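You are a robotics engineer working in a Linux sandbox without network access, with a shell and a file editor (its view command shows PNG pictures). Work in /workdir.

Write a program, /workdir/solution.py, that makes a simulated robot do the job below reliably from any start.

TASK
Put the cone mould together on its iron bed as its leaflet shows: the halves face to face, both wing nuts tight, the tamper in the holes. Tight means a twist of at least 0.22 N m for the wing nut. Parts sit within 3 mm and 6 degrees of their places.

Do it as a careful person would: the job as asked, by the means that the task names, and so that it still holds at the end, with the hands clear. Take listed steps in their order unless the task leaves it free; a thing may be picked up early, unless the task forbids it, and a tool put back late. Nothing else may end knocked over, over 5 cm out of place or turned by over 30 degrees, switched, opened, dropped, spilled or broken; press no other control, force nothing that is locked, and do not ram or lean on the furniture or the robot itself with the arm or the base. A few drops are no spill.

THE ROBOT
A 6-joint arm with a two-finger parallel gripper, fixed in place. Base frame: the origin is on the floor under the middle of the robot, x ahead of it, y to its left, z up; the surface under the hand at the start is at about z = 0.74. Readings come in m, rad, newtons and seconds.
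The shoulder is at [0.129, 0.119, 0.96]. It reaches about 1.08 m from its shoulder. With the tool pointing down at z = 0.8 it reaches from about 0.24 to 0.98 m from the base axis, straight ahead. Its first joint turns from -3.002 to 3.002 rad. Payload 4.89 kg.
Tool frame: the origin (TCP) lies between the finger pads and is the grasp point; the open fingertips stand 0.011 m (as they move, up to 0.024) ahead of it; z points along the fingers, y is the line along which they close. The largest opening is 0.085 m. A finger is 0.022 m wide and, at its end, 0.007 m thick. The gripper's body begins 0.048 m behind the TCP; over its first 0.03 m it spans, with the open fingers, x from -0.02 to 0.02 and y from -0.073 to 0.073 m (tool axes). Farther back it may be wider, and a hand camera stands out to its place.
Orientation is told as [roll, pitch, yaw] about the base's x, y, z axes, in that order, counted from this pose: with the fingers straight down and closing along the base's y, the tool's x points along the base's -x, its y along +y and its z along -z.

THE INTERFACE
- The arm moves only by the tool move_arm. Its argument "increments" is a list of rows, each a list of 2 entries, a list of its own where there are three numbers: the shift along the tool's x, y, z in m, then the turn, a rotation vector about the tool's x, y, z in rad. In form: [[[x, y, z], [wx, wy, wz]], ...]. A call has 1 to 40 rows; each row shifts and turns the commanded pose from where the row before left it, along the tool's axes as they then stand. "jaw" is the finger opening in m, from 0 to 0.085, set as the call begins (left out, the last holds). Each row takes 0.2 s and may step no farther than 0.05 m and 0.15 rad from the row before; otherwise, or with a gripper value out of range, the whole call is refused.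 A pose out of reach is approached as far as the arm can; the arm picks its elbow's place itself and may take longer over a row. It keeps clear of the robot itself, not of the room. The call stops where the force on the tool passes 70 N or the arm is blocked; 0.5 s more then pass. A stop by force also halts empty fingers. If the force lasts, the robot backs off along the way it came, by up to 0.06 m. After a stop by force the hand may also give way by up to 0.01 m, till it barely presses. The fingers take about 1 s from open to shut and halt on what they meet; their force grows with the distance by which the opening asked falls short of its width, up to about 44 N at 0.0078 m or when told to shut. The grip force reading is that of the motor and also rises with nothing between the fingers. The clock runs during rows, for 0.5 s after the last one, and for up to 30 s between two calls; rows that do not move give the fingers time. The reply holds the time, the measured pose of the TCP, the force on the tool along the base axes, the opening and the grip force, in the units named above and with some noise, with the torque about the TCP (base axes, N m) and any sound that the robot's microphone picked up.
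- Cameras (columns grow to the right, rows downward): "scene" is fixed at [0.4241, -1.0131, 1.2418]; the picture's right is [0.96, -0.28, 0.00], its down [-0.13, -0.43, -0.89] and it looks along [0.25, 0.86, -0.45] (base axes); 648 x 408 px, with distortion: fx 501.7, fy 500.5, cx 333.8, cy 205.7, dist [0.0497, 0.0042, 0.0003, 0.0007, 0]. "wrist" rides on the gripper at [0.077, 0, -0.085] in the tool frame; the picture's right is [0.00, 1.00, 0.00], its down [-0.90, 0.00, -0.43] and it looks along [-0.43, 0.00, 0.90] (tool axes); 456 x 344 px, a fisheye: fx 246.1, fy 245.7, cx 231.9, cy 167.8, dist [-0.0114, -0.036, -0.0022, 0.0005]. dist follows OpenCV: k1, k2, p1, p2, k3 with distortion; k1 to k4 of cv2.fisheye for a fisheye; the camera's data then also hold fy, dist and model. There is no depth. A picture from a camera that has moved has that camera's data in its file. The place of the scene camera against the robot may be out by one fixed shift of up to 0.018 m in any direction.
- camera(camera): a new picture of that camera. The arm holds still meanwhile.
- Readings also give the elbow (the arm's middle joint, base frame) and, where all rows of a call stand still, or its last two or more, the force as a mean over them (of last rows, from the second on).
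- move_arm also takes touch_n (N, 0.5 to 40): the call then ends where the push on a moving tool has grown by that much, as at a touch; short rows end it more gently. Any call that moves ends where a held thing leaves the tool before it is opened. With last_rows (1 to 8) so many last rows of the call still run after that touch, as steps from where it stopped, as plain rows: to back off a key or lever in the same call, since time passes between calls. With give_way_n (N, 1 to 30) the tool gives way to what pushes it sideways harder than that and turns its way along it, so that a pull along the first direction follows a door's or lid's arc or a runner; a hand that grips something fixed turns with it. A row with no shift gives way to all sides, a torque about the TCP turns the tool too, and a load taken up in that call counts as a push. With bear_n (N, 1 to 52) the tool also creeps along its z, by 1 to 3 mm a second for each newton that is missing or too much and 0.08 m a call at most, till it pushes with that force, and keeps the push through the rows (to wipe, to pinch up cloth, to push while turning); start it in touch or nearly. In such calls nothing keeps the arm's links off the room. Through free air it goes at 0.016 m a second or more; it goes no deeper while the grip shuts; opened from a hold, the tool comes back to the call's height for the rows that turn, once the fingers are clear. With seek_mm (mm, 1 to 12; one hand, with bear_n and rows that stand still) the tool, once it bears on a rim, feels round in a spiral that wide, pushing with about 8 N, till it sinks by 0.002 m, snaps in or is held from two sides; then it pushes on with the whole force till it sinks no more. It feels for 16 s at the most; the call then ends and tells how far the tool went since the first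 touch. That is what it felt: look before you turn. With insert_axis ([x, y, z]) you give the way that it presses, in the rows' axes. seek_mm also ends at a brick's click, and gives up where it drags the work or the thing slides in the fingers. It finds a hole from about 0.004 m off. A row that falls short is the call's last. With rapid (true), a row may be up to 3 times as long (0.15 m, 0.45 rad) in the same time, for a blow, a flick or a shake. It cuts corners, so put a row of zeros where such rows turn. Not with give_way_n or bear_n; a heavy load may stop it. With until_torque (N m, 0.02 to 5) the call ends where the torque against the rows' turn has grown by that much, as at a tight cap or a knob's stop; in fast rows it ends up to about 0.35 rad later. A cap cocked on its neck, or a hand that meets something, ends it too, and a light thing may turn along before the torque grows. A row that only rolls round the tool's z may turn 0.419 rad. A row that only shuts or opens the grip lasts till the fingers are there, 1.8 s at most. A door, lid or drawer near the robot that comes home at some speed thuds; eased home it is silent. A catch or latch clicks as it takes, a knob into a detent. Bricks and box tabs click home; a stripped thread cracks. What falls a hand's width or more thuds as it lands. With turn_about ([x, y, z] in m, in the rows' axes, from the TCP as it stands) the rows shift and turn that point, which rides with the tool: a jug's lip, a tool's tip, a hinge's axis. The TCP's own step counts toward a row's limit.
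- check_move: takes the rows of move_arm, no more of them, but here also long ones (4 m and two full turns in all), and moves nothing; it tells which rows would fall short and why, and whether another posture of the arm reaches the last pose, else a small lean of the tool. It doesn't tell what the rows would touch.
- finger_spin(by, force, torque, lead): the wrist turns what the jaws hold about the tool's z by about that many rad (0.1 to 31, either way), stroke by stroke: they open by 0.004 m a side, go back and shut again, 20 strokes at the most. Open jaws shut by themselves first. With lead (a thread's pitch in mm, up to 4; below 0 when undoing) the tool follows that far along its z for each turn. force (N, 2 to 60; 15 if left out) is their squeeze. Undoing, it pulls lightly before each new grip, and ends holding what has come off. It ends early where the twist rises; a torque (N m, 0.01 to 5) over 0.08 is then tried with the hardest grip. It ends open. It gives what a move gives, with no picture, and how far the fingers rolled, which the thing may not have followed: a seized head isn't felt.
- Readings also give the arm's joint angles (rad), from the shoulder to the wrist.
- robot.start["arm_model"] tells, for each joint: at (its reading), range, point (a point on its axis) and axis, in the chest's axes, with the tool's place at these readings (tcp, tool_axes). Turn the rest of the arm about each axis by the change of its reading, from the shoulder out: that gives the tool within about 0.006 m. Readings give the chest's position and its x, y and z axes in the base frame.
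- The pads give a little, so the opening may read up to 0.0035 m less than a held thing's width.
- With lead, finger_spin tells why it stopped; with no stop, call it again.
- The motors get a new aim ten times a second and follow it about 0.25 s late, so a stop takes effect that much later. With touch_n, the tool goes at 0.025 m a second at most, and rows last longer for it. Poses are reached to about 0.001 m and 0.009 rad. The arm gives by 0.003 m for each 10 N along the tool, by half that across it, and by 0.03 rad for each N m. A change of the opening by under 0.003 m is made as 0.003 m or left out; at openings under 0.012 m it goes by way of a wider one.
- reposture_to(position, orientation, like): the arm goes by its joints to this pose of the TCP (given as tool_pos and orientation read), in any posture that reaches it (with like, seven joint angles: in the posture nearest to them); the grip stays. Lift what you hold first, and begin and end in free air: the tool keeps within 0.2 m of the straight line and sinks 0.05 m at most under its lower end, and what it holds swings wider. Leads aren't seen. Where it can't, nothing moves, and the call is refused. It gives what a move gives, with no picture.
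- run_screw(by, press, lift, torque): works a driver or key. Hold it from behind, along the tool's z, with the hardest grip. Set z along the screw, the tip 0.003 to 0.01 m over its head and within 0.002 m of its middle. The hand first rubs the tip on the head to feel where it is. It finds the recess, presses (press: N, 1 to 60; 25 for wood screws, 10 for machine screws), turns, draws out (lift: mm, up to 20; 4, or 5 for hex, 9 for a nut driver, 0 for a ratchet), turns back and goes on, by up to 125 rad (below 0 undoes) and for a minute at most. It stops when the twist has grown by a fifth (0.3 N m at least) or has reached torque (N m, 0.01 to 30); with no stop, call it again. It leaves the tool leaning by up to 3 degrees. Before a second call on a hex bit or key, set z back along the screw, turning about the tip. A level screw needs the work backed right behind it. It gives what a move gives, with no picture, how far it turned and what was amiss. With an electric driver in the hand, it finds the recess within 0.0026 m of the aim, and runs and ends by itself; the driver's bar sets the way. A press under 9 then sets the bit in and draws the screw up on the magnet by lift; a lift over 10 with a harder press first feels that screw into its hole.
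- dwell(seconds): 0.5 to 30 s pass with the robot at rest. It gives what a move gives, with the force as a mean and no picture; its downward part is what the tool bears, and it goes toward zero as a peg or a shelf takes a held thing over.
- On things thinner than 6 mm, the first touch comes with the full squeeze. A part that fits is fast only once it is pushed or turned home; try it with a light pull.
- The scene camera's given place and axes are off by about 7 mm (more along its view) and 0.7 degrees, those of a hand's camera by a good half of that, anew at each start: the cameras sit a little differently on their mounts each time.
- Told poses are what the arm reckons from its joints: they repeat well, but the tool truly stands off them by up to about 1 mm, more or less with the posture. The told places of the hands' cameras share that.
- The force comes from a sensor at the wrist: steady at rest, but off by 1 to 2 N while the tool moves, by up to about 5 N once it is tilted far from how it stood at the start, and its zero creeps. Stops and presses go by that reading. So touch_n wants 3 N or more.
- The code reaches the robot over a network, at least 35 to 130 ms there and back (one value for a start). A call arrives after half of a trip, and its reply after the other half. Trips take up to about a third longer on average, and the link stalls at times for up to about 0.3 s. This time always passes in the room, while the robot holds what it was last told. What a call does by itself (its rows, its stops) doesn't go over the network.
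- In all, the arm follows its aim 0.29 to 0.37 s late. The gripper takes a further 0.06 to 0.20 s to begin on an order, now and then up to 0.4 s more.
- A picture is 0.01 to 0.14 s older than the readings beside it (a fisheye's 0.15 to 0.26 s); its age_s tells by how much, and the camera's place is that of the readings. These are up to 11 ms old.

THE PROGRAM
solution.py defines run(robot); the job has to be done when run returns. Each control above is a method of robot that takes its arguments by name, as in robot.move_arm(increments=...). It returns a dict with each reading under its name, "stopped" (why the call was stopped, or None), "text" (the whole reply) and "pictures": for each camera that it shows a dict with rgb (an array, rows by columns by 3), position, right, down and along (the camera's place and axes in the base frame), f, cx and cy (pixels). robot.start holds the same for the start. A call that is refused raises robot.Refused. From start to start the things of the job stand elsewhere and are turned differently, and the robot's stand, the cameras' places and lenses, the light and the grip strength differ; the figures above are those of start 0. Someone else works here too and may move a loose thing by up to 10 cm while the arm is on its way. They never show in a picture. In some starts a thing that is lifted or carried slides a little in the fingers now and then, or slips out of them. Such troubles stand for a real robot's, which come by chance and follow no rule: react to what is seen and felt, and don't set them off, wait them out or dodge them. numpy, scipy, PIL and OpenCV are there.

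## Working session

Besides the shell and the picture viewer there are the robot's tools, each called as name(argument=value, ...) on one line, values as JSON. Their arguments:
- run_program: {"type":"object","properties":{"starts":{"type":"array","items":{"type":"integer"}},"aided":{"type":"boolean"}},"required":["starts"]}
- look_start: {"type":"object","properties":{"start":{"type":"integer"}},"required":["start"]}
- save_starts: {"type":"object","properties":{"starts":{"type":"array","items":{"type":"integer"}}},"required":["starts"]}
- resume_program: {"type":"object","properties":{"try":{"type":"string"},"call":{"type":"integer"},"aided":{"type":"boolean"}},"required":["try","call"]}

Start 0 reads:
time: 0.0
tool_pos: [0.5315, -0.1182, 1.0596]
orientation: [0.0, 0.0, 0.0]
wrist_force: [0.0, 0.0, 0.0]
wrist_torque: [0.0, 0.0, 0.0]
width: 0.0852
grasp_force: 0.1
joint angles: [-0.525, -0.038, 0.0, 1.822, 1.784, 1.571, -0.525]
elbow: [0.05, 0.0142, 1.385]
chest position: [0.0001, -0.0001, 0.9599]
chest axes: [[1.0, 0.0, 0.0], [0.0, 1.0, 0.0], [0.0, 0.0, 1.0]]
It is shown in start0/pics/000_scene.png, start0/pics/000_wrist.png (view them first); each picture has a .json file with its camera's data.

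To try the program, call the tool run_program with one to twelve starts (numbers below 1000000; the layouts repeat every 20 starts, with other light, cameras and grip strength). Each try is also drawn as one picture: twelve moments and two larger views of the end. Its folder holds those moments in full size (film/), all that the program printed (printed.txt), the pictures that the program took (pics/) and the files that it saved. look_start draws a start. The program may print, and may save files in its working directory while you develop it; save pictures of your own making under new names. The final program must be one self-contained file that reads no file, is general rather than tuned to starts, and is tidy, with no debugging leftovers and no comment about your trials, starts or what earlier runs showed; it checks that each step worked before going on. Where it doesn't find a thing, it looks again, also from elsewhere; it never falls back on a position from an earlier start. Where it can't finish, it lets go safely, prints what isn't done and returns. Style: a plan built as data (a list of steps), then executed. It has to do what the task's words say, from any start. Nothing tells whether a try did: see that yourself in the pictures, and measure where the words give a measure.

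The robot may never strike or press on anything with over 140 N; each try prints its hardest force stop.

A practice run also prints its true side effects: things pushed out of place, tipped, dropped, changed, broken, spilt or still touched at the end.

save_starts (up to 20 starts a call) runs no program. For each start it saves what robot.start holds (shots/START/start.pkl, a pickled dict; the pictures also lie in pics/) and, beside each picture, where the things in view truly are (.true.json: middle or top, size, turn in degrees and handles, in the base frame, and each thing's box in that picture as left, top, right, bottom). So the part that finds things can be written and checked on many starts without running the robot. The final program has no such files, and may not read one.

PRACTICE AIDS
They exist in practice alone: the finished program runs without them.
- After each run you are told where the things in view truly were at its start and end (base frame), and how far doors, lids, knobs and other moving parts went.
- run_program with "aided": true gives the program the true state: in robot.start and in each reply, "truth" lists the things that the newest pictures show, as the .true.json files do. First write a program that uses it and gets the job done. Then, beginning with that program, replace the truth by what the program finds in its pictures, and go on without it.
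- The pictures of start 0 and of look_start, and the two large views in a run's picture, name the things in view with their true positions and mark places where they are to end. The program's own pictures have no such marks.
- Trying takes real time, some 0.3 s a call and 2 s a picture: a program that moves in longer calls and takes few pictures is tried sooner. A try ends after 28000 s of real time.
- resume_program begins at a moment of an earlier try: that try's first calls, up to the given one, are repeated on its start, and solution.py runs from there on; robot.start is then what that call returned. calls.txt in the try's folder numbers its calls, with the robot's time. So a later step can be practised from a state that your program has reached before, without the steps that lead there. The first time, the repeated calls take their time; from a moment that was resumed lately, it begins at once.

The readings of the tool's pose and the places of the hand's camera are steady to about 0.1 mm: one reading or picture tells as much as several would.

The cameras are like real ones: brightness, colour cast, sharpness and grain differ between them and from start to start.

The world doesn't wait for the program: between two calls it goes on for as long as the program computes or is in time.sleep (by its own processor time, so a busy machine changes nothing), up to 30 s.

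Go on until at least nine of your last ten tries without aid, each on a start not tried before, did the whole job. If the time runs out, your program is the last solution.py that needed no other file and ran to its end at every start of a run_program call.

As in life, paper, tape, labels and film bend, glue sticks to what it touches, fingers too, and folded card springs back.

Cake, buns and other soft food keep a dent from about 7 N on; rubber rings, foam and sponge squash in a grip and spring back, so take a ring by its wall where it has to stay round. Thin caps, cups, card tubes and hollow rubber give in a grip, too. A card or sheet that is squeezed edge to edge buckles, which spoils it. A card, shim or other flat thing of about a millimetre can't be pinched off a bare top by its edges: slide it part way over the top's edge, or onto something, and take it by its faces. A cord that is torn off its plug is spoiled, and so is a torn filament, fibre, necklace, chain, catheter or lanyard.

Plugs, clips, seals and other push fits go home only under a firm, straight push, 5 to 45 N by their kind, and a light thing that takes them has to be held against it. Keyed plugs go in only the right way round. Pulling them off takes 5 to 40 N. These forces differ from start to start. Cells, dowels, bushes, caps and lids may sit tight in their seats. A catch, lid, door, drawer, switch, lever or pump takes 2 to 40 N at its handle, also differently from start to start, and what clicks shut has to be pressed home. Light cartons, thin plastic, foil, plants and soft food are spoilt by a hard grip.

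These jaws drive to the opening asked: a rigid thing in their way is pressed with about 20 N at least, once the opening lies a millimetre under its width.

```bash
cd /workdir; ls -laR . | head -50; cat start0/pics/*.json; nproc; free -g; python3 -c "import sys, numpy, scipy, cv2, PIL; print(sys.version, numpy.__version__, scipy.__version__, cv2.__version__, PIL.__version__)"
```

```text
.:
total 16
drwxr-xr-x  4 agent agent 4096 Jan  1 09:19 .
drwxr-xr-x 22 root  root  4096 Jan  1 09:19 ..
drwxr-xr-x  2 agent agent 4096 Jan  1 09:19 pics
drwxr-xr-x  3 agent agent 4096 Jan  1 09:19 start0

./pics:
total 8
drwxr-xr-x 2 agent agent 4096 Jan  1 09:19 .
drwxr-xr-x 4 agent agent 4096 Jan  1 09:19 ..

./start0:
total 12
drwxr-xr-x 3 agent agent 4096 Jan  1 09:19 .
drwxr-xr-x 4 agent agent 4096 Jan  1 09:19 ..
drwxr-xr-x 2 agent agent 4096 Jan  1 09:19 pics

./start0/pics:
total 596
drwxr-xr-x 2 agent agent   4096 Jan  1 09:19 .
drwxr-xr-x 3 agent agent   4096 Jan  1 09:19 ..
-rw-r--r-- 1 agent agent    276 Jan  1  1970 000_scene.json
-rw-r--r-- 1 agent agent 363281 Jan  1  1970 000_scene.png
-rw-r--r-- 1 agent agent    271 Jan  1  1970 000_wrist.json
-rw-r--r-- 1 agent agent 225518 Jan  1  1970 000_wrist.png
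{"position": [0.4241, -1.0131, 1.2418], "right": [0.9602, -0.2793, 0.0], "down": [-0.1253, -0.4308, -0.8937], "along": [0.2496, 0.8581, -0.4487], "f": 501.7, "cx": 333.8, "cy": 205.7, "fy": 500.5, "dist": [0.0497, 0.0042, 0.0003, 0.0007, 0], "model": "radial", "age_s": 0.054}{"position": [0.4549, -0.1195, 1.1444], "right": [-0.0009, 1.0, 0.0004], "down": [0.9024, 0.0006, 0.431], "along": [0.431, 0.0008, -0.9024], "f": 246.1, "cx": 231.9, "cy": 167.8, "fy": 245.7, "dist": [-0.0114, -0.036, -0.0022, 0.0005], "model": "fisheye", "age_s": 0.256}2
               total        used        free      shared  buff/cache   available
Mem:               3           0           3           0           0           3
Swap:              0           0           0
3.13.15 (main, Aug  5 2026, 12:25:43) [GCC 15.3.0] 2.3.5 1.16.1 4.12.0 12.3.0
```

View /workdir/start0/pics/000_scene.png

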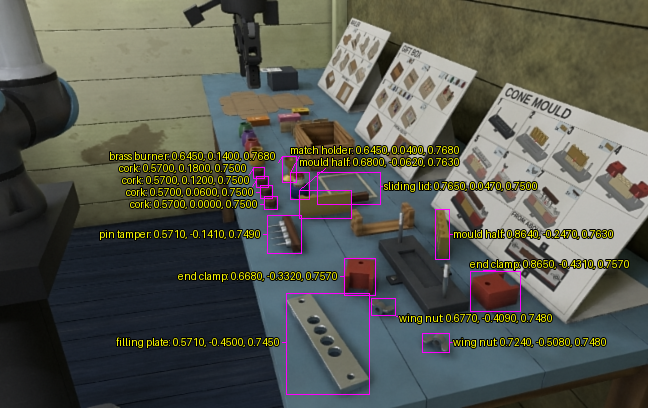

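View /workdir/start0/pics/000_wrist.png

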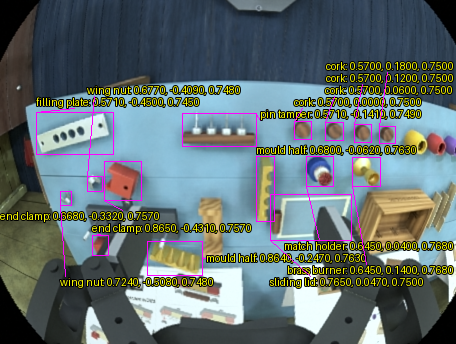

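save_starts(starts=[0,1,2,3,4,5,6,7,8,9,10,11,12,13,14,15,16,17,18,19])

```text
shots/0: start.pkl, pics/000_scene.true.json, pics/000_wrist.true.json
shots/1: start.pkl, pics/000_scene.true.json, pics/000_wrist.true.json
shots/2: start.pkl, pics/000_scene.true.json, pics/000_wrist.true.json
shots/3: start.pkl, pics/000_scene.true.json, pics/000_wrist.true.json
shots/4: start.pkl, pics/000_scene.true.json, pics/000_wrist.true.json
shots/5: start.pkl, pics/000_scene.true.json, pics/000_wrist.true.json
shots/6: start.pkl, pics/000_scene.true.json, pics/000_wrist.true.json
shots/7: start.pkl, pics/000_scene.true.json, pics/000_wrist.true.json
shots/8: start.pkl, pics/000_scene.true.json, pics/000_wrist.true.json
shots/9: start.pkl, pics/000_scene.true.json, pics/000_wrist.true.json
shots/10: start.pkl, pics/000_scene.true.json, pics/000_wrist.true.json
shots/11: start.pkl, pics/000_scene.true.json, pics/000_wrist.true.json
shots/12: start.pkl, pics/000_scene.true.json, pics/000_wrist.true.json
shots/13: start.pkl, pics/000_scene.true.json, pics/000_wrist.true.json
shots/14: start.pkl, pics/000_scene.true.json, pics/000_wrist.true.json
shots/15: start.pkl, pics/000_scene.true.json, pics/000_wrist.true.json
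shots/16: start.pkl, pics/000_scene.true.json, pics/000_wrist.true.json
shots/17: start.pkl, pics/000_scene.true.json, pics/000_wrist.true.json
shots/18: start.pkl, pics/000_scene.true.json, pics/000_wrist.true.json
shots/19: start.pkl, pics/000_scene.true.json, pics/000_wrist.true.json
```

```bash
cd /workdir; ls -R shots/0; cat shots/0/pics/000_scene.true.json; echo; python3 -c "
import pickle
s=pickle.load(open('shots/0/start.pkl','rb'))
for k,v in s.items():
    if k=='pictures':
        for c,p in v.items():
            print(c,{a:(b if a!='rgb' else b.shape) for a,b in p.items()})
    else: print(k,repr(v))
"
```

```text
shots/0:
pics
start.pkl

shots/0/pics:
000_scene.json
000_scene.png
000_scene.true.json
000_wrist.json
000_wrist.png
000_wrist.true.json
{"time_s": 0.0, "things": [{"name": "mould half", "centre": [0.864, -0.247, 0.763], "size": [0.112, 0.016, 0.046], "yaw": -113.0, "tilt": 0, "foot_top_z": [0.74, 0.786], "box": [435, 209, 449, 259]}, {"name": "end clamp", "centre": [0.668, -0.332, 0.757], "size": [0.056, 0.048, 0.034], "yaw": 66.0, "tilt": 0, "foot_top_z": [0.74, 0.774], "box": [344, 258, 375, 295]}, {"name": "mould half", "centre": [0.68, -0.062, 0.763], "size": [0.112, 0.016, 0.046], "yaw": 178.0, "tilt": 0, "foot_top_z": [0.74, 0.786], "box": [299, 190, 351, 218]}, {"name": "end clamp", "centre": [0.865, -0.431, 0.757], "size": [0.056, 0.048, 0.034], "yaw": -178.0, "tilt": 0, "foot_top_z": [0.74, 0.774], "box": [470, 271, 520, 311]}, {"name": "filling plate", "centre": [0.571, -0.45, 0.745], "size": [0.204, 0.042, 0.01], "yaw": -81.0, "tilt": 0, "foot_top_z": [0.74, 0.75], "box": [286, 293, 369, 394]}, {"name": "pin tamper", "centre": [0.571, -0.141, 0.749], "size": [0.122, 0.018, 0.052], "yaw": 88.0, "tilt": 90, "foot_top_z": [0.74, 0.758],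 "box": [267, 215, 301, 253]}, {"name": "wing nut", "centre": [0.724, -0.508, 0.748], "size": [0.039, 0.017, 0.022], "yaw": -52.0, "tilt": 90, "foot_top_z": [0.74, 0.757], "box": [422, 333, 449, 352]}, {"name": "wing nut", "centre": [0.677, -0.409, 0.748], "size": [0.039, 0.017, 0.022], "yaw": 125.0, "tilt": 90, "foot_top_z": [0.74, 0.757], "box": [371, 298, 395, 315]}, {"name": "cork", "centre": [0.57, 0.0, 0.75], "size": [0.028, 0.028, 0.021], "yaw": -90.0, "tilt": 0, "foot_top_z": [0.74, 0.761], "box": [264, 196, 277, 209]}, {"name": "match holder", "centre": [0.645, 0.04, 0.768], "size": [0.043, 0.043, 0.056], "yaw": -90.0, "tilt": 0, "foot_top_z": [0.74, 0.796], "box": [290, 172, 309, 199]}, {"name": "cork", "centre": [0.57, 0.06, 0.75], "size": [0.028, 0.028, 0.021], "yaw": -90.0, "tilt": 0, "foot_top_z": [0.74, 0.761], "box": [260, 185, 272, 198]}, {"name": "cork", "centre": [0.57, 0.12, 0.75], "size": [0.028, 0.028, 0.021], "yaw": -90.0, "tilt": 0, "foot_top_z": [0.74, 0.761], "box": [256, 176, 268, 187]}, {"name": "brass burner", "centre": [0.645, 0.14, 0.768], "size": [0.043, 0.043, 0.056], "yaw": -90.0, "tilt": 0, "foot_top_z": [0.74, 0.796], "box": [282, 156, 296, 182]}, {"name": "sliding lid", "centre": [0.765, 0.047, 0.75], "size": [0.168, 0.11, 0.021], "yaw": -90.0, "tilt": 0, "foot_top_z": [0.74, 0.761], "box": [317, 172, 380, 204]}, {"name": "cork", "centre": [0.57, 0.18, 0.75], "size": [0.028, 0.028, 0.021], "yaw": -90.0, "tilt": 0, "foot_top_z": [0.74, 0.761], "box": [253, 167, 264, 178]}]}
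stopped None
text 'time: 0.0\ntool_pos: [0.5315, -0.1182, 1.0596]\norientation: [0.0, 0.0, 0.0]\nwrist_force: [0.0, 0.0, 0.0]\nwrist_torque: [0.0, 0.0, 0.0]\nwidth: 0.0852\ngrasp_force: 0.1\njoint angles: [-0.525, -0.038, 0.0, 1.822, 1.784, 1.571, -0.525]\nelbow: [0.05, 0.0142, 1.385]\nchest position: [0.0001, -0.0001, 0.9599]\nchest axes: [[1.0, 0.0, 0.0], [0.0, 1.0, 0.0], [0.0, 0.0, 1.0]]'
time 0.0
tool_pos [0.5315, -0.1182, 1.0596]
orientation [0.0, 0.0, 0.0]
wrist_force [0.0, 0.0, 0.0]
wrist_torque [0.0, 0.0, 0.0]
width 0.0852
grasp_force 0.1
joint angles [-0.525, -0.038, 0.0, 1.822, 1.784, 1.571, -0.525]
elbow [0.05, 0.0142, 1.385]
chest position [0.0001, -0.0001, 0.9599]
chest axes [[1.0, 0.0, 0.0], [0.0, 1.0, 0.0], [0.0, 0.0, 1.0]]
scene {'position': array([ 0.4241, -1.0131,  1.2418]), 'right': array([ 0.9602, -0.2793,  0.    ]), 'down': array([-0.1253, -0.4308, -0.8937]), 'along': array([ 0.2496,  0.8581, -0.4487]), 'f': 501.7, 'cx': 333.8, 'cy': 205.7, 'fy': 500.5, 'dist': array([0.0497, 0.0042, 0.0003, 0.0007, 0.    ]), 'model': 'radial', 'age_s': 0.054, 'rgb': (408, 648, 3)}
wrist {'position': array([ 0.4549, -0.1195,  1.1444]), 'right': array([-9.e-04,  1.e+00,  4.e-04]), 'down': array([9.024e-01, 6.000e-04, 4.310e-01]), 'along': array([ 4.310e-01,  8.000e-04, -9.024e-01]), 'f': 246.1, 'cx': 231.9, 'cy': 167.8, 'fy': 245.7, 'dist': array([-0.0114, -0.036 , -0.0022,  0.0005]), 'model': 'fisheye', 'age_s': 0.256, 'rgb': (344, 456, 3)}
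arm_model {'at': [-0.525, -0.03752, 0.0, 1.82143, 1.78442, 1.57115, -0.52569], 'range': [[-2.96706, 2.96706], [-1.65806, 1.95477], [0.0, 0.0], [0.03491, 2.86234], [-1.15192, 4.76475], [-2.96706, 2.96706], [-3.05433, 3.05433]], 'point': [[0.06, 0.0, 0.0], [0.1292, 0.1194, 0.0], [0.1292, 0.1194, 0.0], [0.0497, 0.0141, 0.4247], [0.3812, -0.178, 0.3418], [0.4449, -0.0681, 0.3418], [0.5314, -0.1183, 0.2418]], 'axis': [[0.0, 0.0, 1.0], [0.5012, 0.8653, 0.0], [0.0, 0.0, 0.0], [0.5012, 0.8653, 0.0], [-0.5012, -0.8653, 0.0], [-0.8653, 0.5012, -0.0005], [0.0003, -0.0006, -1.0]], 'slides': [False, False, False, False, False, False, False], 'tcp': [0.5315, -0.1183, 0.0998], 'tool_axes': [[-1.0, -0.0006, -0.0003], [-0.0006, 1.0, -0.0006], [0.0003, -0.0006, -1.0]]}
```

```bash
cd /workdir; mkdir -p v; python3 -c "
import cv2, numpy as np
a=cv2.imread('shots/0/pics/000_scene.png'); b=cv2.imread('shots/0/pics/000_wrist.png')
cv2.imwrite('v/a.png',cv2.resize(a[60:408,250:648],None,fx=4,fy=4,interpolation=cv2.INTER_CUBIC))
cv2.imwrite('v/b.png',cv2.resize(b,None,fx=3,fy=3,interpolation=cv2.INTER_CUBIC))
import json
for i in range(20):
    print('--',i)
    d={}
    for c in ('scene','wrist'):
        for t in json.load(open(f'shots/{i}/pics/000_{c}.true.json'))['things']:
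            d[(t['name'],tuple(t['centre']))]=t
    for k,t in sorted(d.items()):
        if t['name'] in('mould half','end clamp','filling plate','pin tamper','wing nut') or 'bed' in t['name']: print(t['name'],t['centre'],t['size'],t['yaw'],t['tilt'],t['foot_top_z'])
    print(set(k[0] for k in d)-set(('mould half','end clamp','filling plate','pin tamper','wing nut')))
"
```

```text
-- 0
end clamp [0.668, -0.332, 0.757] [0.056, 0.048, 0.034] 66.0 0 [0.74, 0.774]
end clamp [0.865, -0.431, 0.757] [0.056, 0.048, 0.034] -178.0 0 [0.74, 0.774]
filling plate [0.571, -0.45, 0.745] [0.204, 0.042, 0.01] -81.0 0 [0.74, 0.75]
mould half [0.68, -0.062, 0.763] [0.112, 0.016, 0.046] 178.0 0 [0.74, 0.786]
mould half [0.864, -0.247, 0.763] [0.112, 0.016, 0.046] -113.0 0 [0.74, 0.786]
pin tamper [0.571, -0.141, 0.749] [0.122, 0.018, 0.052] 88.0 90 [0.74, 0.758]
wing nut [0.677, -0.409, 0.748] [0.039, 0.017, 0.022] 125.0 90 [0.74, 0.757]
wing nut [0.724, -0.508, 0.748] [0.039, 0.017, 0.022] -52.0 90 [0.74, 0.757]
{'sliding lid', 'cork', 'match holder', 'brass burner'}
-- 1
end clamp [0.459, 0.413, 0.757] [0.056, 0.048, 0.034] -83.0 0 [0.74, 0.774]
end clamp [0.516, 0.701, 0.757] [0.056, 0.048, 0.034] 109.0 0 [0.74, 0.774]
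filling plate [0.306, 0.454, 0.745] [0.204, 0.042, 0.01] -43.0 0 [0.74, 0.75]
mould half [0.264, 0.68, 0.763] [0.112, 0.016, 0.046] 49.0 0 [0.74, 0.786]
mould half [0.42, 0.529, 0.763] [0.112, 0.016, 0.046] 128.0 0 [0.74, 0.786]
pin tamper [0.273, 0.514, 0.759] [0.122, 0.018, 0.052] 115.0 101 [0.74, 0.778]
wing nut [0.327, 0.627, 0.748] [0.039, 0.017, 0.022] -151.0 90 [0.74, 0.757]
wing nut [0.551, 0.574, 0.748] [0.039, 0.017, 0.022] 49.0 90 [0.74, 0.757]
set()
-- 2
end clamp [0.362, 0.61, 0.757] [0.056, 0.048, 0.034] -49.0 0 [0.74, 0.774]
end clamp [0.518, 0.569, 0.757] [0.056, 0.048, 0.034] -117.0 0 [0.74, 0.774]
filling plate [0.371, 0.474, 0.745] [0.204, 0.042, 0.01] -61.0 0 [0.74, 0.75]
mould half [0.269, 0.683, 0.763] [0.112, 0.016, 0.046] -109.0 0 [0.74, 0.786]
mould half [0.407, 0.648, 0.763] [0.112, 0.016, 0.046] -35.0 0 [0.74, 0.786]
pin tamper [0.524, 0.722, 0.756] [0.122, 0.018, 0.052] 140.0 106 [0.74, 0.772]
wing nut [0.238, 0.8, 0.748] [0.039, 0.017, 0.022] -3.0 90 [0.74, 0.757]
wing nut [0.337, 0.827, 0.748] [0.039, 0.017, 0.022] 19.0 90 [0.74, 0.757]
set()
-- 3
end clamp [0.484, 0.509, 0.757] [0.056, 0.048, 0.034] -36.0 0 [0.74, 0.774]
end clamp [0.609, 0.648, 0.757] [0.056, 0.048, 0.034] 139.0 0 [0.74, 0.774]
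filling plate [0.389, 0.44, 0.745] [0.204, 0.042, 0.01] -22.0 0 [0.74, 0.75]
mould half [0.161, 0.722, 0.763] [0.112, 0.016, 0.046] 80.0 0 [0.74, 0.786]
mould half [0.386, 0.6, 0.763] [0.112, 0.016, 0.046] -39.0 0 [0.74, 0.786]
pin tamper [0.416, 0.792, 0.755] [0.122, 0.018, 0.052] 90.0 104 [0.74, 0.77]
wing nut [0.544, 0.542, 0.748] [0.039, 0.017, 0.022] -138.0 90 [0.74, 0.757]
wing nut [0.582, 0.511, 0.748] [0.039, 0.017, 0.022] 99.0 90 [0.74, 0.757]
set()
-- 4
end clamp [0.564, 0.534, 0.757] [0.056, 0.048, 0.034] 31.0 0 [0.74, 0.774]
end clamp [0.699, 0.651, 0.757] [0.056, 0.048, 0.034] 139.0 0 [0.74, 0.774]
filling plate [0.272, 0.844, 0.745] [0.204, 0.042, 0.01] -125.0 0 [0.74, 0.75]
mould half [0.324, 0.657, 0.763] [0.112, 0.016, 0.046] 151.0 0 [0.74, 0.786]
mould half [0.439, 0.649, 0.763] [0.112, 0.016, 0.046] -54.0 0 [0.74, 0.786]
pin tamper [0.314, 0.857, 0.758] [0.122, 0.018, 0.052] 131.0 92 [0.74, 0.776]
wing nut [0.406, 0.77, 0.748] [0.039, 0.017, 0.022] -104.0 90 [0.74, 0.757]
wing nut [0.483, 0.693, 0.748] [0.039, 0.017, 0.022] 142.0 90 [0.74, 0.757]
set()
-- 5
end clamp [0.533, 0.838, 0.757] [0.056, 0.048, 0.034] -171.0 0 [0.74, 0.774]
end clamp [0.542, 0.57, 0.757] [0.056, 0.048, 0.034] 81.0 0 [0.74, 0.774]
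filling plate [0.463, 0.48, 0.745] [0.204, 0.042, 0.01] 138.0 0 [0.74, 0.75]
mould half [0.245, 0.711, 0.763] [0.112, 0.016, 0.046] 18.0 0 [0.74, 0.786]
mould half [0.311, 0.621, 0.763] [0.112, 0.016, 0.046] 161.0 0 [0.74, 0.786]
pin tamper [0.428, 0.675, 0.749] [0.122, 0.018, 0.052] -111.0 90 [0.74, 0.758]
wing nut [0.354, 0.742, 0.748] [0.039, 0.017, 0.022] -35.0 90 [0.74, 0.757]
wing nut [0.45, 0.869, 0.748] [0.039, 0.017, 0.022] 142.0 90 [0.74, 0.757]
set()
-- 6
end clamp [0.366, 0.631, 0.757] [0.056, 0.048, 0.034] 14.0 0 [0.74, 0.774]
end clamp [0.552, 0.571, 0.757] [0.056, 0.048, 0.034] -45.0 0 [0.74, 0.774]
filling plate [0.346, 0.511, 0.745] [0.204, 0.042, 0.01] -42.0 0 [0.74, 0.75]
mould half [0.188, 0.829, 0.763] [0.112, 0.016, 0.046] 61.0 0 [0.74, 0.786]
mould half [0.226, 0.706, 0.763] [0.112, 0.016, 0.046] 139.0 0 [0.74, 0.786]
pin tamper [0.4, 0.917, 0.749] [0.122, 0.018, 0.052] 110.0 90 [0.74, 0.758]
wing nut [0.173, 0.671, 0.748] [0.039, 0.017, 0.022] -60.0 90 [0.74, 0.757]
wing nut [0.464, 0.567, 0.748] [0.039, 0.017, 0.022] -170.0 90 [0.74, 0.757]
set()
-- 7
end clamp [0.334, 0.666, 0.757] [0.056, 0.048, 0.034] -176.0 0 [0.74, 0.774]
end clamp [0.662, 0.614, 0.757] [0.056, 0.048, 0.034] 26.0 0 [0.74, 0.774]
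filling plate [0.438, 0.493, 0.745] [0.204, 0.042, 0.01] 103.0 0 [0.74, 0.75]
mould half [0.235, 0.638, 0.763] [0.112, 0.016, 0.046] -16.0 0 [0.74, 0.786]
mould half [0.313, 0.905, 0.763] [0.112, 0.016, 0.046] -125.0 0 [0.74, 0.786]
pin tamper [0.186, 0.714, 0.749] [0.122, 0.018, 0.052] -130.0 90 [0.74, 0.758]
wing nut [0.488, 0.589, 0.748] [0.039, 0.017, 0.022] -59.0 90 [0.74, 0.757]
wing nut [0.525, 0.787, 0.748] [0.039, 0.017, 0.022] 132.0 90 [0.74, 0.757]
set()
-- 8
end clamp [0.397, 0.612, 0.757] [0.056, 0.048, 0.034] -39.0 0 [0.74, 0.774]
end clamp [0.535, 0.59, 0.757] [0.056, 0.048, 0.034] 133.0 0 [0.74, 0.774]
filling plate [0.343, 0.532, 0.745] [0.204, 0.042, 0.01] -57.0 0 [0.74, 0.75]
mould half [0.196, 0.635, 0.763] [0.112, 0.016, 0.046] 124.0 0 [0.74, 0.786]
mould half [0.266, 0.708, 0.763] [0.112, 0.016, 0.046] 55.0 0 [0.74, 0.786]
pin tamper [0.239, 0.878, 0.749] [0.122, 0.018, 0.052] 52.0 90 [0.74, 0.758]
wing nut [0.089, 0.775, 0.748] [0.039, 0.017, 0.022] -72.0 90 [0.74, 0.757]
wing nut [0.356, 0.668, 0.748] [0.039, 0.017, 0.022] -150.0 90 [0.74, 0.757]
set()
-- 9
end clamp [0.4, 0.878, 0.757] [0.056, 0.048, 0.034] -61.0 0 [0.74, 0.774]
end clamp [0.413, 0.588, 0.757] [0.056, 0.048, 0.034] -81.0 0 [0.74, 0.774]
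filling plate [0.317, 0.581, 0.745] [0.204, 0.042, 0.01] -44.0 0 [0.74, 0.75]
mould half [0.119, 0.738, 0.763] [0.112, 0.016, 0.046] 163.0 0 [0.74, 0.786]
mould half [0.276, 0.739, 0.763] [0.112, 0.016, 0.046] -124.0 0 [0.74, 0.786]
pin tamper [0.235, 0.811, 0.749] [0.122, 0.018, 0.052] -122.0 90 [0.74, 0.758]
wing nut [0.333, 0.47, 0.748] [0.039, 0.017, 0.022] 135.0 90 [0.74, 0.757]
wing nut [0.574, 0.681, 0.748] [0.039, 0.017, 0.022] -124.0 90 [0.74, 0.757]
set()
-- 10
end clamp [0.475, 0.437, 0.757] [0.056, 0.048, 0.034] 5.0 0 [0.74, 0.774]
end clamp [0.505, 0.73, 0.757] [0.056, 0.048, 0.034] 0.0 0 [0.74, 0.774]
filling plate [0.346, 0.46, 0.745] [0.204, 0.042, 0.01] -45.0 0 [0.74, 0.75]
mould half [0.185, 0.617, 0.763] [0.112, 0.016, 0.046] -3.0 0 [0.74, 0.786]
mould half [0.283, 0.452, 0.763] [0.112, 0.016, 0.046] -39.0 0 [0.74, 0.786]
pin tamper [0.368, 0.655, 0.757] [0.122, 0.018, 0.052] -45.0 109 [0.74, 0.774]
wing nut [0.452, 0.54, 0.748] [0.039, 0.017, 0.022] -23.0 90 [0.74, 0.757]
wing nut [0.59, 0.639, 0.748] [0.039, 0.017, 0.022] -19.0 90 [0.74, 0.757]
set()
-- 11
end clamp [0.351, 0.62, 0.757] [0.056, 0.048, 0.034] -9.0 0 [0.74, 0.774]
end clamp [0.473, 0.6, 0.757] [0.056, 0.048, 0.034] -88.0 0 [0.74, 0.774]
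filling plate [0.379, 0.497, 0.745] [0.204, 0.042, 0.01] 8.0 0 [0.74, 0.75]
mould half [0.078, 0.569, 0.763] [0.112, 0.016, 0.046] 163.0 0 [0.74, 0.786]
mould half [0.163, 0.756, 0.763] [0.112, 0.016, 0.046] 93.0 0 [0.74, 0.786]
pin tamper [0.19, 0.568, 0.749] [0.122, 0.018, 0.052] 137.0 90 [0.74, 0.758]
wing nut [0.399, 0.81, 0.748] [0.039, 0.017, 0.022] 148.0 90 [0.74, 0.757]
wing nut [0.434, 0.689, 0.748] [0.039, 0.017, 0.022] 63.0 90 [0.74, 0.757]
{'cork', 'red pot', 'brass burner', 'yellow pot', 'match holder'}
-- 12
end clamp [0.579, 0.52, 0.757] [0.056, 0.048, 0.034] 68.0 0 [0.74, 0.774]
end clamp [0.685, 0.576, 0.757] [0.056, 0.048, 0.034] -120.0 0 [0.74, 0.774]
filling plate [0.453, 0.465, 0.745] [0.204, 0.042, 0.01] 124.0 0 [0.74, 0.75]
mould half [0.297, 0.696, 0.763] [0.112, 0.016, 0.046] 127.0 0 [0.74, 0.786]
mould half [0.366, 0.739, 0.763] [0.112, 0.016, 0.046] 138.0 0 [0.74, 0.786]
pin tamper [0.461, 0.825, 0.753] [0.122, 0.018, 0.052] 2.0 93 [0.74, 0.766]
wing nut [0.292, 0.605, 0.748] [0.039, 0.017, 0.022] -61.0 90 [0.74, 0.757]
wing nut [0.439, 0.613, 0.748] [0.039, 0.017, 0.022] -43.0 90 [0.74, 0.757]
set()
-- 13
end clamp [0.695, 0.707, 0.757] [0.056, 0.048, 0.034] 145.0 0 [0.74, 0.774]
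end clamp [0.783, 0.699, 0.757] [0.056, 0.048, 0.034] 90.0 0 [0.74, 0.774]
filling plate [0.698, 0.391, 0.745] [0.204, 0.042, 0.01] 3.0 0 [0.74, 0.75]
mould half [0.318, 0.508, 0.763] [0.112, 0.016, 0.046] 86.0 0 [0.74, 0.786]
mould half [0.49, 0.493, 0.763] [0.112, 0.016, 0.046] -85.0 0 [0.74, 0.786]
pin tamper [0.678, 0.511, 0.749] [0.122, 0.018, 0.052] -101.0 90 [0.74, 0.758]
wing nut [0.461, 0.749, 0.748] [0.039, 0.017, 0.022] 53.0 90 [0.74, 0.757]
wing nut [0.774, 0.499, 0.748] [0.039, 0.017, 0.022] -5.0 90 [0.74, 0.757]
{'cork', 'short divider', 'red pot', 'brass burner', 'yellow pot', 'match holder', 'gift box'}
-- 14
end clamp [0.577, 0.733, 0.757] [0.056, 0.048, 0.034] -131.0 0 [0.74, 0.774]
end clamp [0.592, 0.586, 0.757] [0.056, 0.048, 0.034] 61.0 0 [0.74, 0.774]
filling plate [0.427, 0.514, 0.745] [0.204, 0.042, 0.01] -13.0 0 [0.74, 0.75]
mould half [0.145, 0.747, 0.763] [0.112, 0.016, 0.046] 53.0 0 [0.74, 0.786]
mould half [0.331, 0.678, 0.763] [0.112, 0.016, 0.046] 154.0 0 [0.74, 0.786]
pin tamper [0.288, 0.817, 0.768] [0.122, 0.018, 0.052] -25.0 6 [0.738, 0.799]
wing nut [0.417, 0.676, 0.748] [0.039, 0.017, 0.022] -59.0 90 [0.74, 0.757]
wing nut [0.456, 0.792, 0.748] [0.039, 0.017, 0.022] -123.0 90 [0.74, 0.757]
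set()
-- 15
end clamp [0.379, 0.63, 0.757] [0.056, 0.048, 0.034] 61.0 0 [0.74, 0.774]
end clamp [0.46, 0.704, 0.757] [0.056, 0.048, 0.034] -6.0 0 [0.74, 0.774]
filling plate [0.384, 0.516, 0.745] [0.204, 0.042, 0.01] 9.0 0 [0.74, 0.75]
mould half [0.139, 0.525, 0.763] [0.112, 0.016, 0.046] 119.0 0 [0.74, 0.786]
mould half [0.375, 0.814, 0.763] [0.112, 0.016, 0.046] 8.0 0 [0.74, 0.786]
pin tamper [0.158, 0.614, 0.749] [0.122, 0.018, 0.052] -177.0 90 [0.74, 0.758]
wing nut [0.052, 0.838, 0.748] [0.039, 0.017, 0.022] -5.0 90 [0.74, 0.757]
wing nut [0.237, 0.832, 0.748] [0.039, 0.017, 0.022] 142.0 90 [0.74, 0.757]
{'mould leaflet', 'cork', 'brass burner', 'sliding lid', 'match holder'}
-- 16
end clamp [0.484, 0.489, 0.757] [0.056, 0.048, 0.034] 34.0 0 [0.74, 0.774]
end clamp [0.659, 0.499, 0.757] [0.056, 0.048, 0.034] -73.0 0 [0.74, 0.774]
filling plate [0.385, 0.449, 0.745] [0.204, 0.042, 0.01] 123.0 0 [0.74, 0.75]
mould half [0.277, 0.621, 0.763] [0.112, 0.016, 0.046] -174.0 0 [0.74, 0.786]
mould half [0.6, 0.683, 0.763] [0.112, 0.016, 0.046] 121.0 0 [0.74, 0.786]
pin tamper [0.389, 0.835, 0.749] [0.122, 0.018, 0.052] 49.0 90 [0.74, 0.758]
wing nut [0.424, 0.612, 0.748] [0.039, 0.017, 0.022] -164.0 90 [0.74, 0.757]
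wing nut [0.457, 0.726, 0.748] [0.039, 0.017, 0.022] 89.0 90 [0.74, 0.757]
set()
-- 17
end clamp [0.807, 0.221, 0.757] [0.056, 0.048, 0.034] 154.0 0 [0.74, 0.774]
end clamp [0.816, 0.008, 0.757] [0.056, 0.048, 0.034] -154.0 0 [0.74, 0.774]
filling plate [0.715, 0.099, 0.745] [0.204, 0.042, 0.01] -84.0 0 [0.74, 0.75]
mould half [0.761, 0.378, 0.763] [0.112, 0.016, 0.046] 92.0 0 [0.74, 0.786]
mould half [0.863, 0.29, 0.763] [0.112, 0.016, 0.046] -2.0 0 [0.74, 0.786]
pin tamper [1.013, 0.12, 0.749] [0.122, 0.018, 0.052] -87.0 90 [0.74, 0.758]
wing nut [0.857, 0.105, 0.748] [0.039, 0.017, 0.022] 68.0 90 [0.74, 0.757]
wing nut [0.938, -0.024, 0.748] [0.039, 0.017, 0.022] -70.0 90 [0.74, 0.757]
set()
-- 18
end clamp [0.566, 0.509, 0.757] [0.056, 0.048, 0.034] 97.0 0 [0.74, 0.774]
end clamp [0.71, 0.602, 0.757] [0.056, 0.048, 0.034] 141.0 0 [0.74, 0.774]
filling plate [0.441, 0.496, 0.745] [0.204, 0.042, 0.01] -54.0 0 [0.74, 0.75]
mould half [0.298, 0.706, 0.763] [0.112, 0.016, 0.046] 55.0 0 [0.74, 0.786]
mould half [0.494, 0.819, 0.763] [0.112, 0.016, 0.046] 38.0 0 [0.74, 0.786]
pin tamper [0.355, 0.844, 0.749] [0.122, 0.018, 0.052] -174.0 90 [0.74, 0.758]
wing nut [0.236, 0.775, 0.748] [0.039, 0.017, 0.022] 172.0 90 [0.74, 0.757]
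wing nut [0.428, 0.687, 0.748] [0.039, 0.017, 0.022] 57.0 90 [0.74, 0.757]
set()
-- 19
end clamp [0.57, 0.622, 0.757] [0.056, 0.048, 0.034] 17.0 0 [0.74, 0.774]
end clamp [0.575, 0.745, 0.757] [0.056, 0.048, 0.034] -114.0 0 [0.74, 0.774]
filling plate [0.337, 0.52, 0.745] [0.204, 0.042, 0.01] -57.0 0 [0.74, 0.75]
mould half [0.198, 0.696, 0.763] [0.112, 0.016, 0.046] -105.0 0 [0.74, 0.786]
mould half [0.395, 0.606, 0.763] [0.112, 0.016, 0.046] 168.0 0 [0.74, 0.786]
pin tamper [0.322, 0.955, 0.749] [0.122, 0.018, 0.052] -1.0 90 [0.74, 0.758]
wing nut [0.26, 0.774, 0.748] [0.039, 0.017, 0.022] -84.0 90 [0.74, 0.757]
wing nut [0.494, 0.784, 0.748] [0.039, 0.017, 0.022] -17.0 90 [0.74, 0.757]
set()
```

View /workdir/v/a.png

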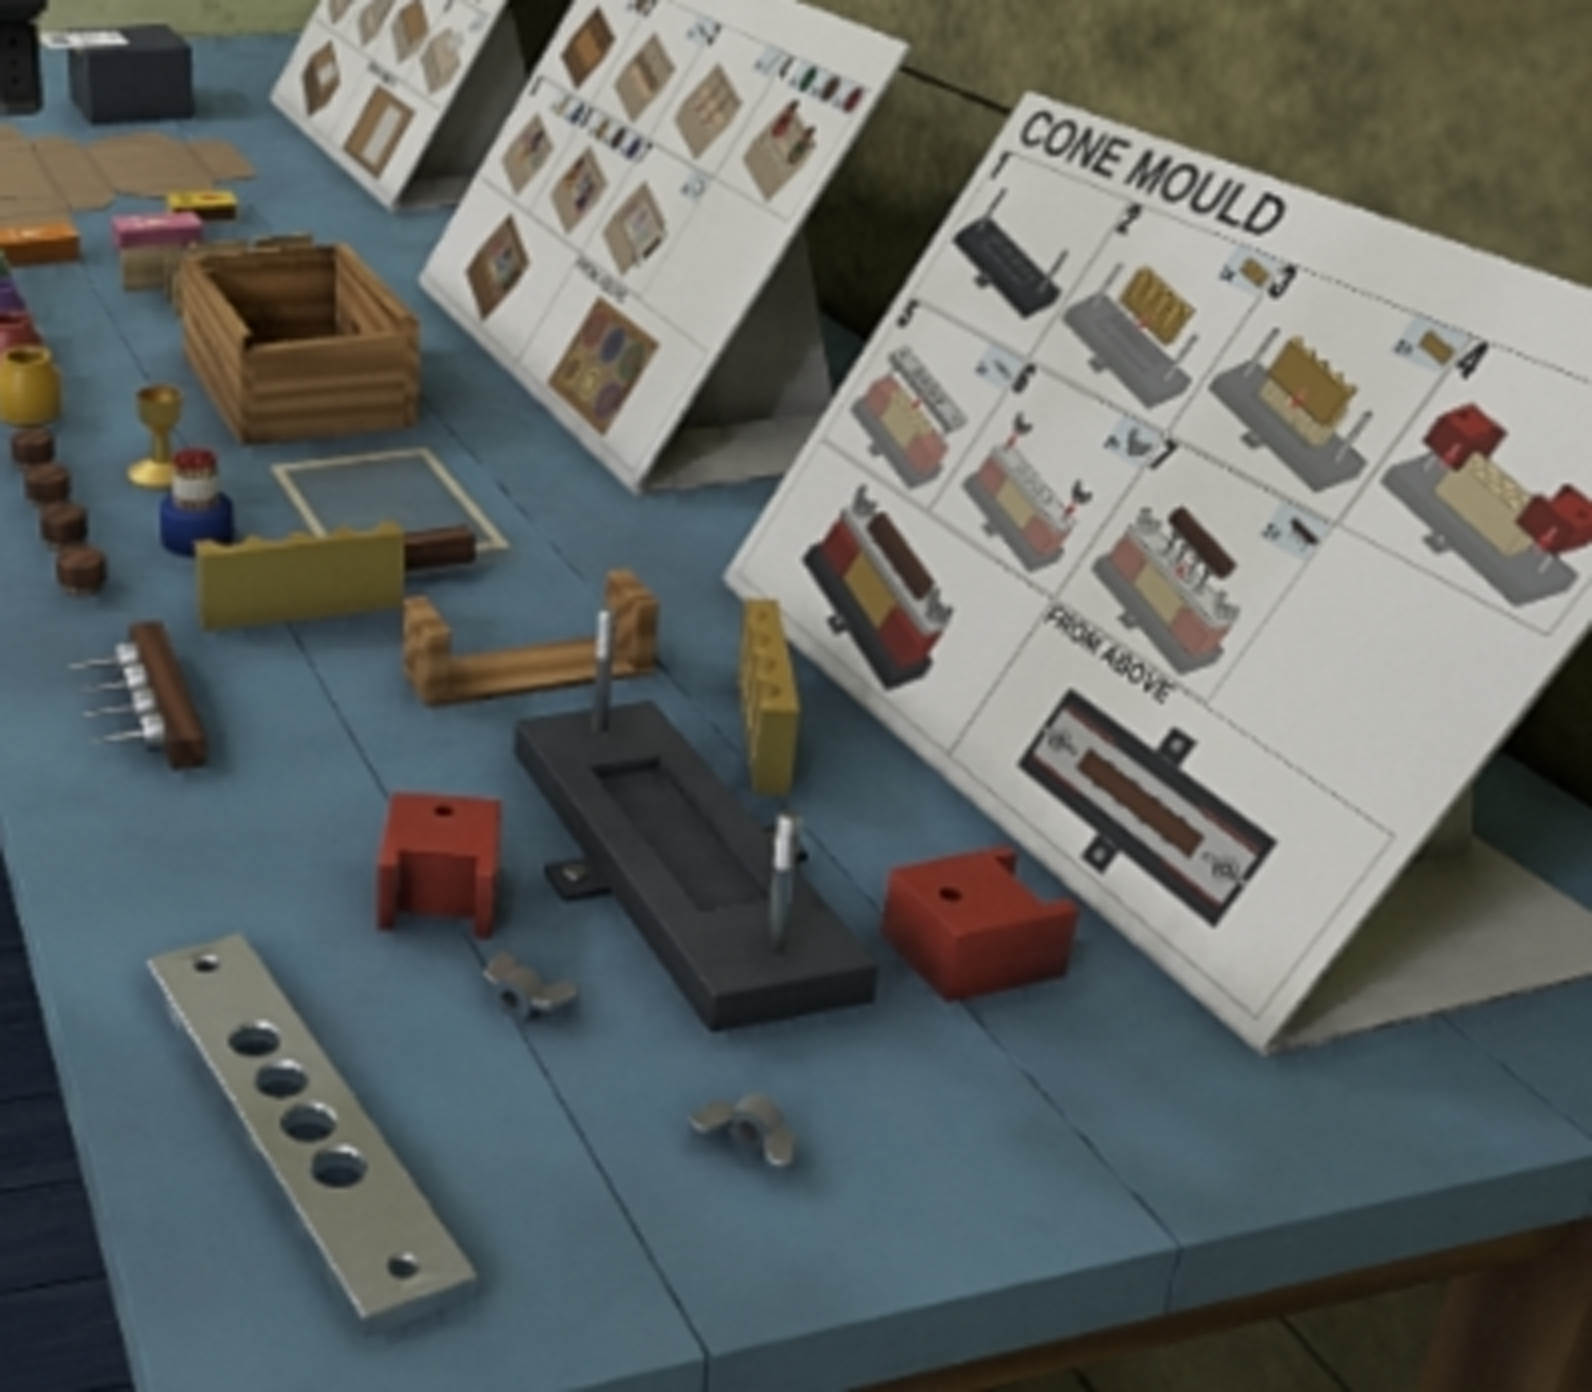

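View /workdir/v/b.png

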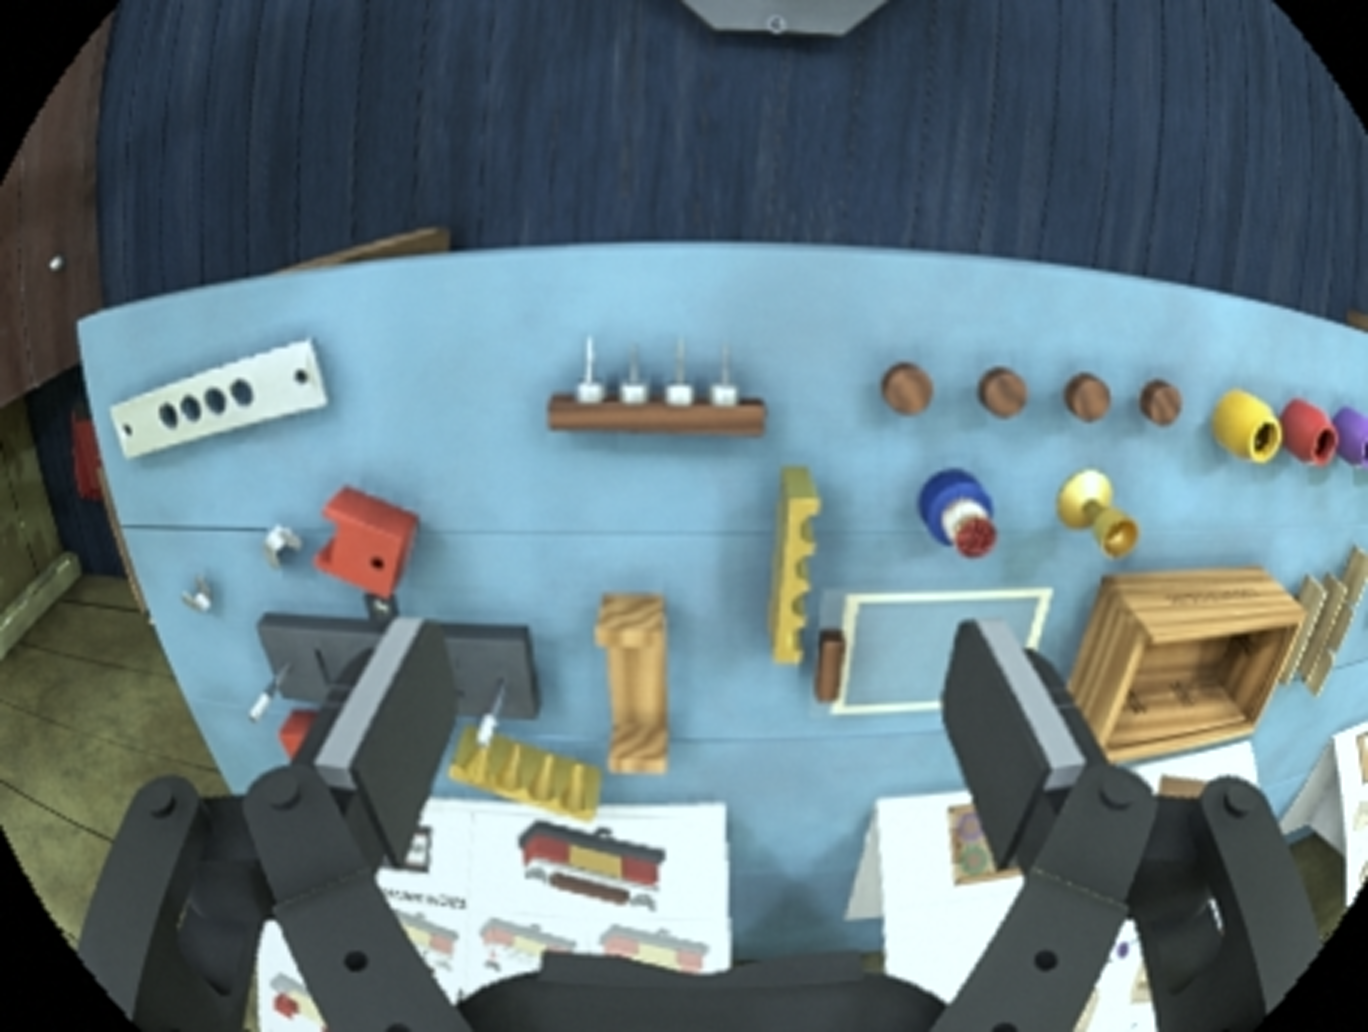

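```bash
cd /workdir; python3 -c "
import cv2, numpy as np
for k in range(4):
    ims=[]
    for i in range(k*5,k*5+5):
        a=cv2.imread(f'shots/{i}/pics/000_scene.png'); b=cv2.imread(f'shots/{i}/pics/000_wrist.png')
        print(i,a.shape,b.shape)
        b=cv2.resize(b,(int(b.shape[1]*a.shape[0]/b.shape[0]),a.shape[0]))
        im=np.hstack([a,b]); cv2.putText(im,str(i),(5,25),0,1,(0,255,255),2); ims.append(im)
    cv2.imwrite(f'v/m{k}.png',np.vstack(ims))
import pickle
for i in range(20):
    s=pickle.load(open(f'shots/{i}/start.pkl','rb'))
    print(i,s['tool_pos'],s['orientation'],s['joint angles'],s['pictures']['scene']['position'],s['pictures']['scene']['along'],s['pictures']['wrist']['position']-s['tool_pos'],s['pictures']['wrist']['f'],s['chest position'])
"
```

```text
0 (408, 648, 3) (344, 456, 3)
1 (408, 648, 3) (344, 456, 3)
2 (408, 648, 3) (344, 456, 3)
3 (408, 648, 3) (344, 456, 3)
4 (408, 648, 3) (344, 456, 3)
5 (408, 648, 3) (344, 456, 3)
6 (408, 648, 3) (344, 456, 3)
7 (408, 648, 3) (344, 456, 3)
8 (408, 648, 3) (344, 456, 3)
9 (408, 648, 3) (344, 456, 3)
10 (408, 648, 3) (344, 456, 3)
11 (408, 648, 3) (344, 456, 3)
12 (408, 648, 3) (344, 456, 3)
13 (408, 648, 3) (344, 456, 3)
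14 (408, 648, 3) (344, 456, 3)
15 (408, 648, 3) (344, 456, 3)
16 (408, 648, 3) (344, 456, 3)
17 (408, 648, 3) (344, 456, 3)
18 (408, 648, 3) (344, 456, 3)
19 (408, 648, 3) (344, 456, 3)
0 [0.5315, -0.1182, 1.0596] [0.0, 0.0, 0.0] [-0.525, -0.038, 0.0, 1.822, 1.784, 1.571, -0.525] [ 0.4241 -1.0131  1.2418] [ 0.2496  0.8581 -0.4487] [-0.0766 -0.0013  0.0848] 246.1 [0.0001, -0.0001, 0.9599]
1 [0.6283, 0.1309, 1.0327] [0.0, 0.0, 0.0] [-0.005, 0.211, 0.0, 1.62, 1.829, 1.571, -0.005] [-0.8382  0.4046  1.1735] [ 0.9735  0.1018 -0.2045] [-0.0778 -0.0013  0.0845] 246.1 [0.0, 0.0001, 0.96]
2 [0.2181, 0.3781, 1.0577] [0.002, -0.002, 0.002] [0.841, -0.234, 0.0, 1.993, 1.763, 1.571, 0.841] [-0.4435  0.6775  1.1963] [ 0.9395 -0.0862 -0.3316] [-0.0782 -0.0007  0.0843] 246.1 [-0.0, 0.0001, 0.9602]
3 [0.3852, 0.3268, 1.0246] [0.0, 0.0, 0.0] [0.494, -0.077, 0.0, 1.951, 1.874, 1.571, 0.494] [-0.3177  1.0554  1.0783] [ 0.8037 -0.5542 -0.2167] [-0.0774 -0.0006  0.0845] 246.1 [0.0003, -0.0001, 0.96]
4 [0.1794, 0.5386, 1.1039] [0.002, 0.0, 0.0] [1.107, 0.105, 0.0, 1.559, 1.667, 1.571, 1.107] [-0.2825  1.0672  1.1893] [ 0.8202 -0.4361 -0.3703] [-7.59e-02  1.00e-04  8.46e-02] 246.1 [-0.0001, -0.0002, 0.9599]
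5 [0.3342, 0.2733, 1.0591] [0.0, 0.0, 0.0] [0.431, -0.295, 0.0, 2.033, 1.738, 1.571, 0.431] [-0.373   0.6888  1.1544] [ 0.9449 -0.1096 -0.3086] [-0.0756 -0.0009  0.0845] 246.1 [0.0001, 0.0, 0.96]
6 [0.0071, 0.4481, 1.0914] [0.0, -0.002, 0.0] [1.388, -0.138, 0.0, 1.831, 1.693, 1.573, 1.388] [-0.4813  0.8735  1.1133] [ 0.9216 -0.3039 -0.2416] [-0.0762  0.0005  0.084 ] 246.1 [-0.0001, -0.0001, 0.96]
7 [0.245, 0.3665, 1.0722] [-0.005, 0.003, -0.002] [0.773, -0.232, 0.0, 1.955, 1.716, 1.573, 0.775] [ 0.4659 -0.1199  1.2699] [-0.1422  0.8823 -0.4486] [-0.0755 -0.0004  0.0847] 246.1 [0.0, 0.0001, 0.96]
8 [-0.1462, 0.4387, 1.1021] [0.002, 0.0, 0.0] [1.731, -0.058, 0.0, 1.731, 1.676, 1.571, 1.731] [ 0.5674 -0.1922  1.0988] [-0.3832  0.8975 -0.2181] [-0.0766 -0.0015  0.0846] 246.1 [0.0001, -0.0002, 0.9601]
9 [0.1371, 0.4777, 1.1152] [0.002, -0.002, 0.0] [1.131, -0.063, 0.0, 1.703, 1.642, 1.571, 1.131] [ 0.3899 -0.1118  1.196 ] [-0.1334  0.9231 -0.3607] [-0.078  -0.0013  0.0844] 246.1 [-0.0003, 0.0002, 0.9601]
10 [0.4357, 0.41, 1.0648] [0.0, 0.0, 0.0] [0.585, 0.129, 0.0, 1.632, 1.761, 1.571, 0.586] [ 0.7793 -0.0994  1.2115] [-0.5297  0.7664 -0.3635] [-0.0781 -0.0008  0.0847] 246.1 [-0.0001, -0.0, 0.9598]
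11 [-0.1926, 0.54, 1.0682] [-0.002, 0.0, 0.0] [1.782, 0.223, 0.0, 1.511, 1.733, 1.571, 1.78] [-0.4023 -0.0805  1.1194] [ 0.668   0.715  -0.2062] [-0.0771 -0.0012  0.0846] 246.1 [-0.0001, -0.0001, 0.9599]
12 [0.3814, 0.2519, 1.1201] [0.002, -0.002, 0.0] [0.33, -0.255, 0.0, 1.848, 1.597, 1.571, 0.33] [ 0.4817 -0.1953  1.1254] [-0.0914  0.9587 -0.2694] [-0.0765  0.0008  0.0842] 246.1 [-0.0001, 0.0001, 0.9598]
13 [0.0181, 0.5365, 1.0195] [-0.002, 0.0, 0.0] [1.398, 0.115, 0.0, 1.77, 1.883, 1.571, 1.398] [1.2829 0.3488 1.2144] [-0.8956  0.1374 -0.4231] [-0.0763 -0.0004  0.0843] 246.1 [0.0001, 0.0, 0.9601]
14 [0.4248, 0.4125, 1.0768] [0.0, 0.0, 0.0] [0.6, 0.112, 0.0, 1.621, 1.733, 1.571, 0.602] [-0.3882  0.8812  1.2209] [ 0.8694 -0.2884 -0.4011] [-0.0754 -0.0007  0.0844] 246.1 [-0.0, 0.0002, 0.96]
15 [0.1402, 0.6183, 1.055] [0.0, 0.0, 0.0] [1.225, 0.295, 0.0, 1.456, 1.749, 1.571, 1.225] [-0.311   0.0722  1.1927] [ 0.6517  0.6573 -0.3786] [-0.0764  0.0009  0.0847] 246.1 [-0.0, 0.0, 0.9599]
16 [0.583, 0.1236, 1.0627] [0.0, 0.0, 0.0] [-0.021, 0.086, 0.0, 1.686, 1.772, 1.571, -0.021] [-0.3581  0.6881  1.0732] [ 0.9552 -0.2173 -0.2008] [-0.0778 -0.0011  0.0846] 246.1 [0.0002, -0.0, 0.96]
17 [0.3885, 0.3149, 1.0915] [-0.002, -0.002, 0.0] [0.466, -0.127, 0.0, 1.822, 1.695, 1.573, 0.466] [ 0.2456 -0.4478  1.1338] [ 0.6049  0.7523 -0.2611] [-0.0757 -0.0009  0.0845] 246.1 [0.0, 0.0, 0.96]
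18 [0.2985, 0.3981, 1.017] [0.0, -0.002, 0.002] [0.738, -0.065, 0.0, 1.96, 1.897, 1.571, 0.737] [ 0.7644 -0.4423  1.2426] [-0.2988  0.9092 -0.29  ] [-0.0785 -0.0009  0.0842] 246.1 [-0.0001, -0.0001, 0.9599]
19 [0.3975, 0.1813, 1.0279] [0.0, 0.0, 0.0] [0.136, -0.288, 0.0, 2.11, 1.822, 1.571, 0.136] [-0.4733  0.5792  1.1773] [ 0.951   0.0055 -0.3093] [-0.0756  0.0014  0.0847] 246.1 [0.0, 0.0001, 0.96]
```

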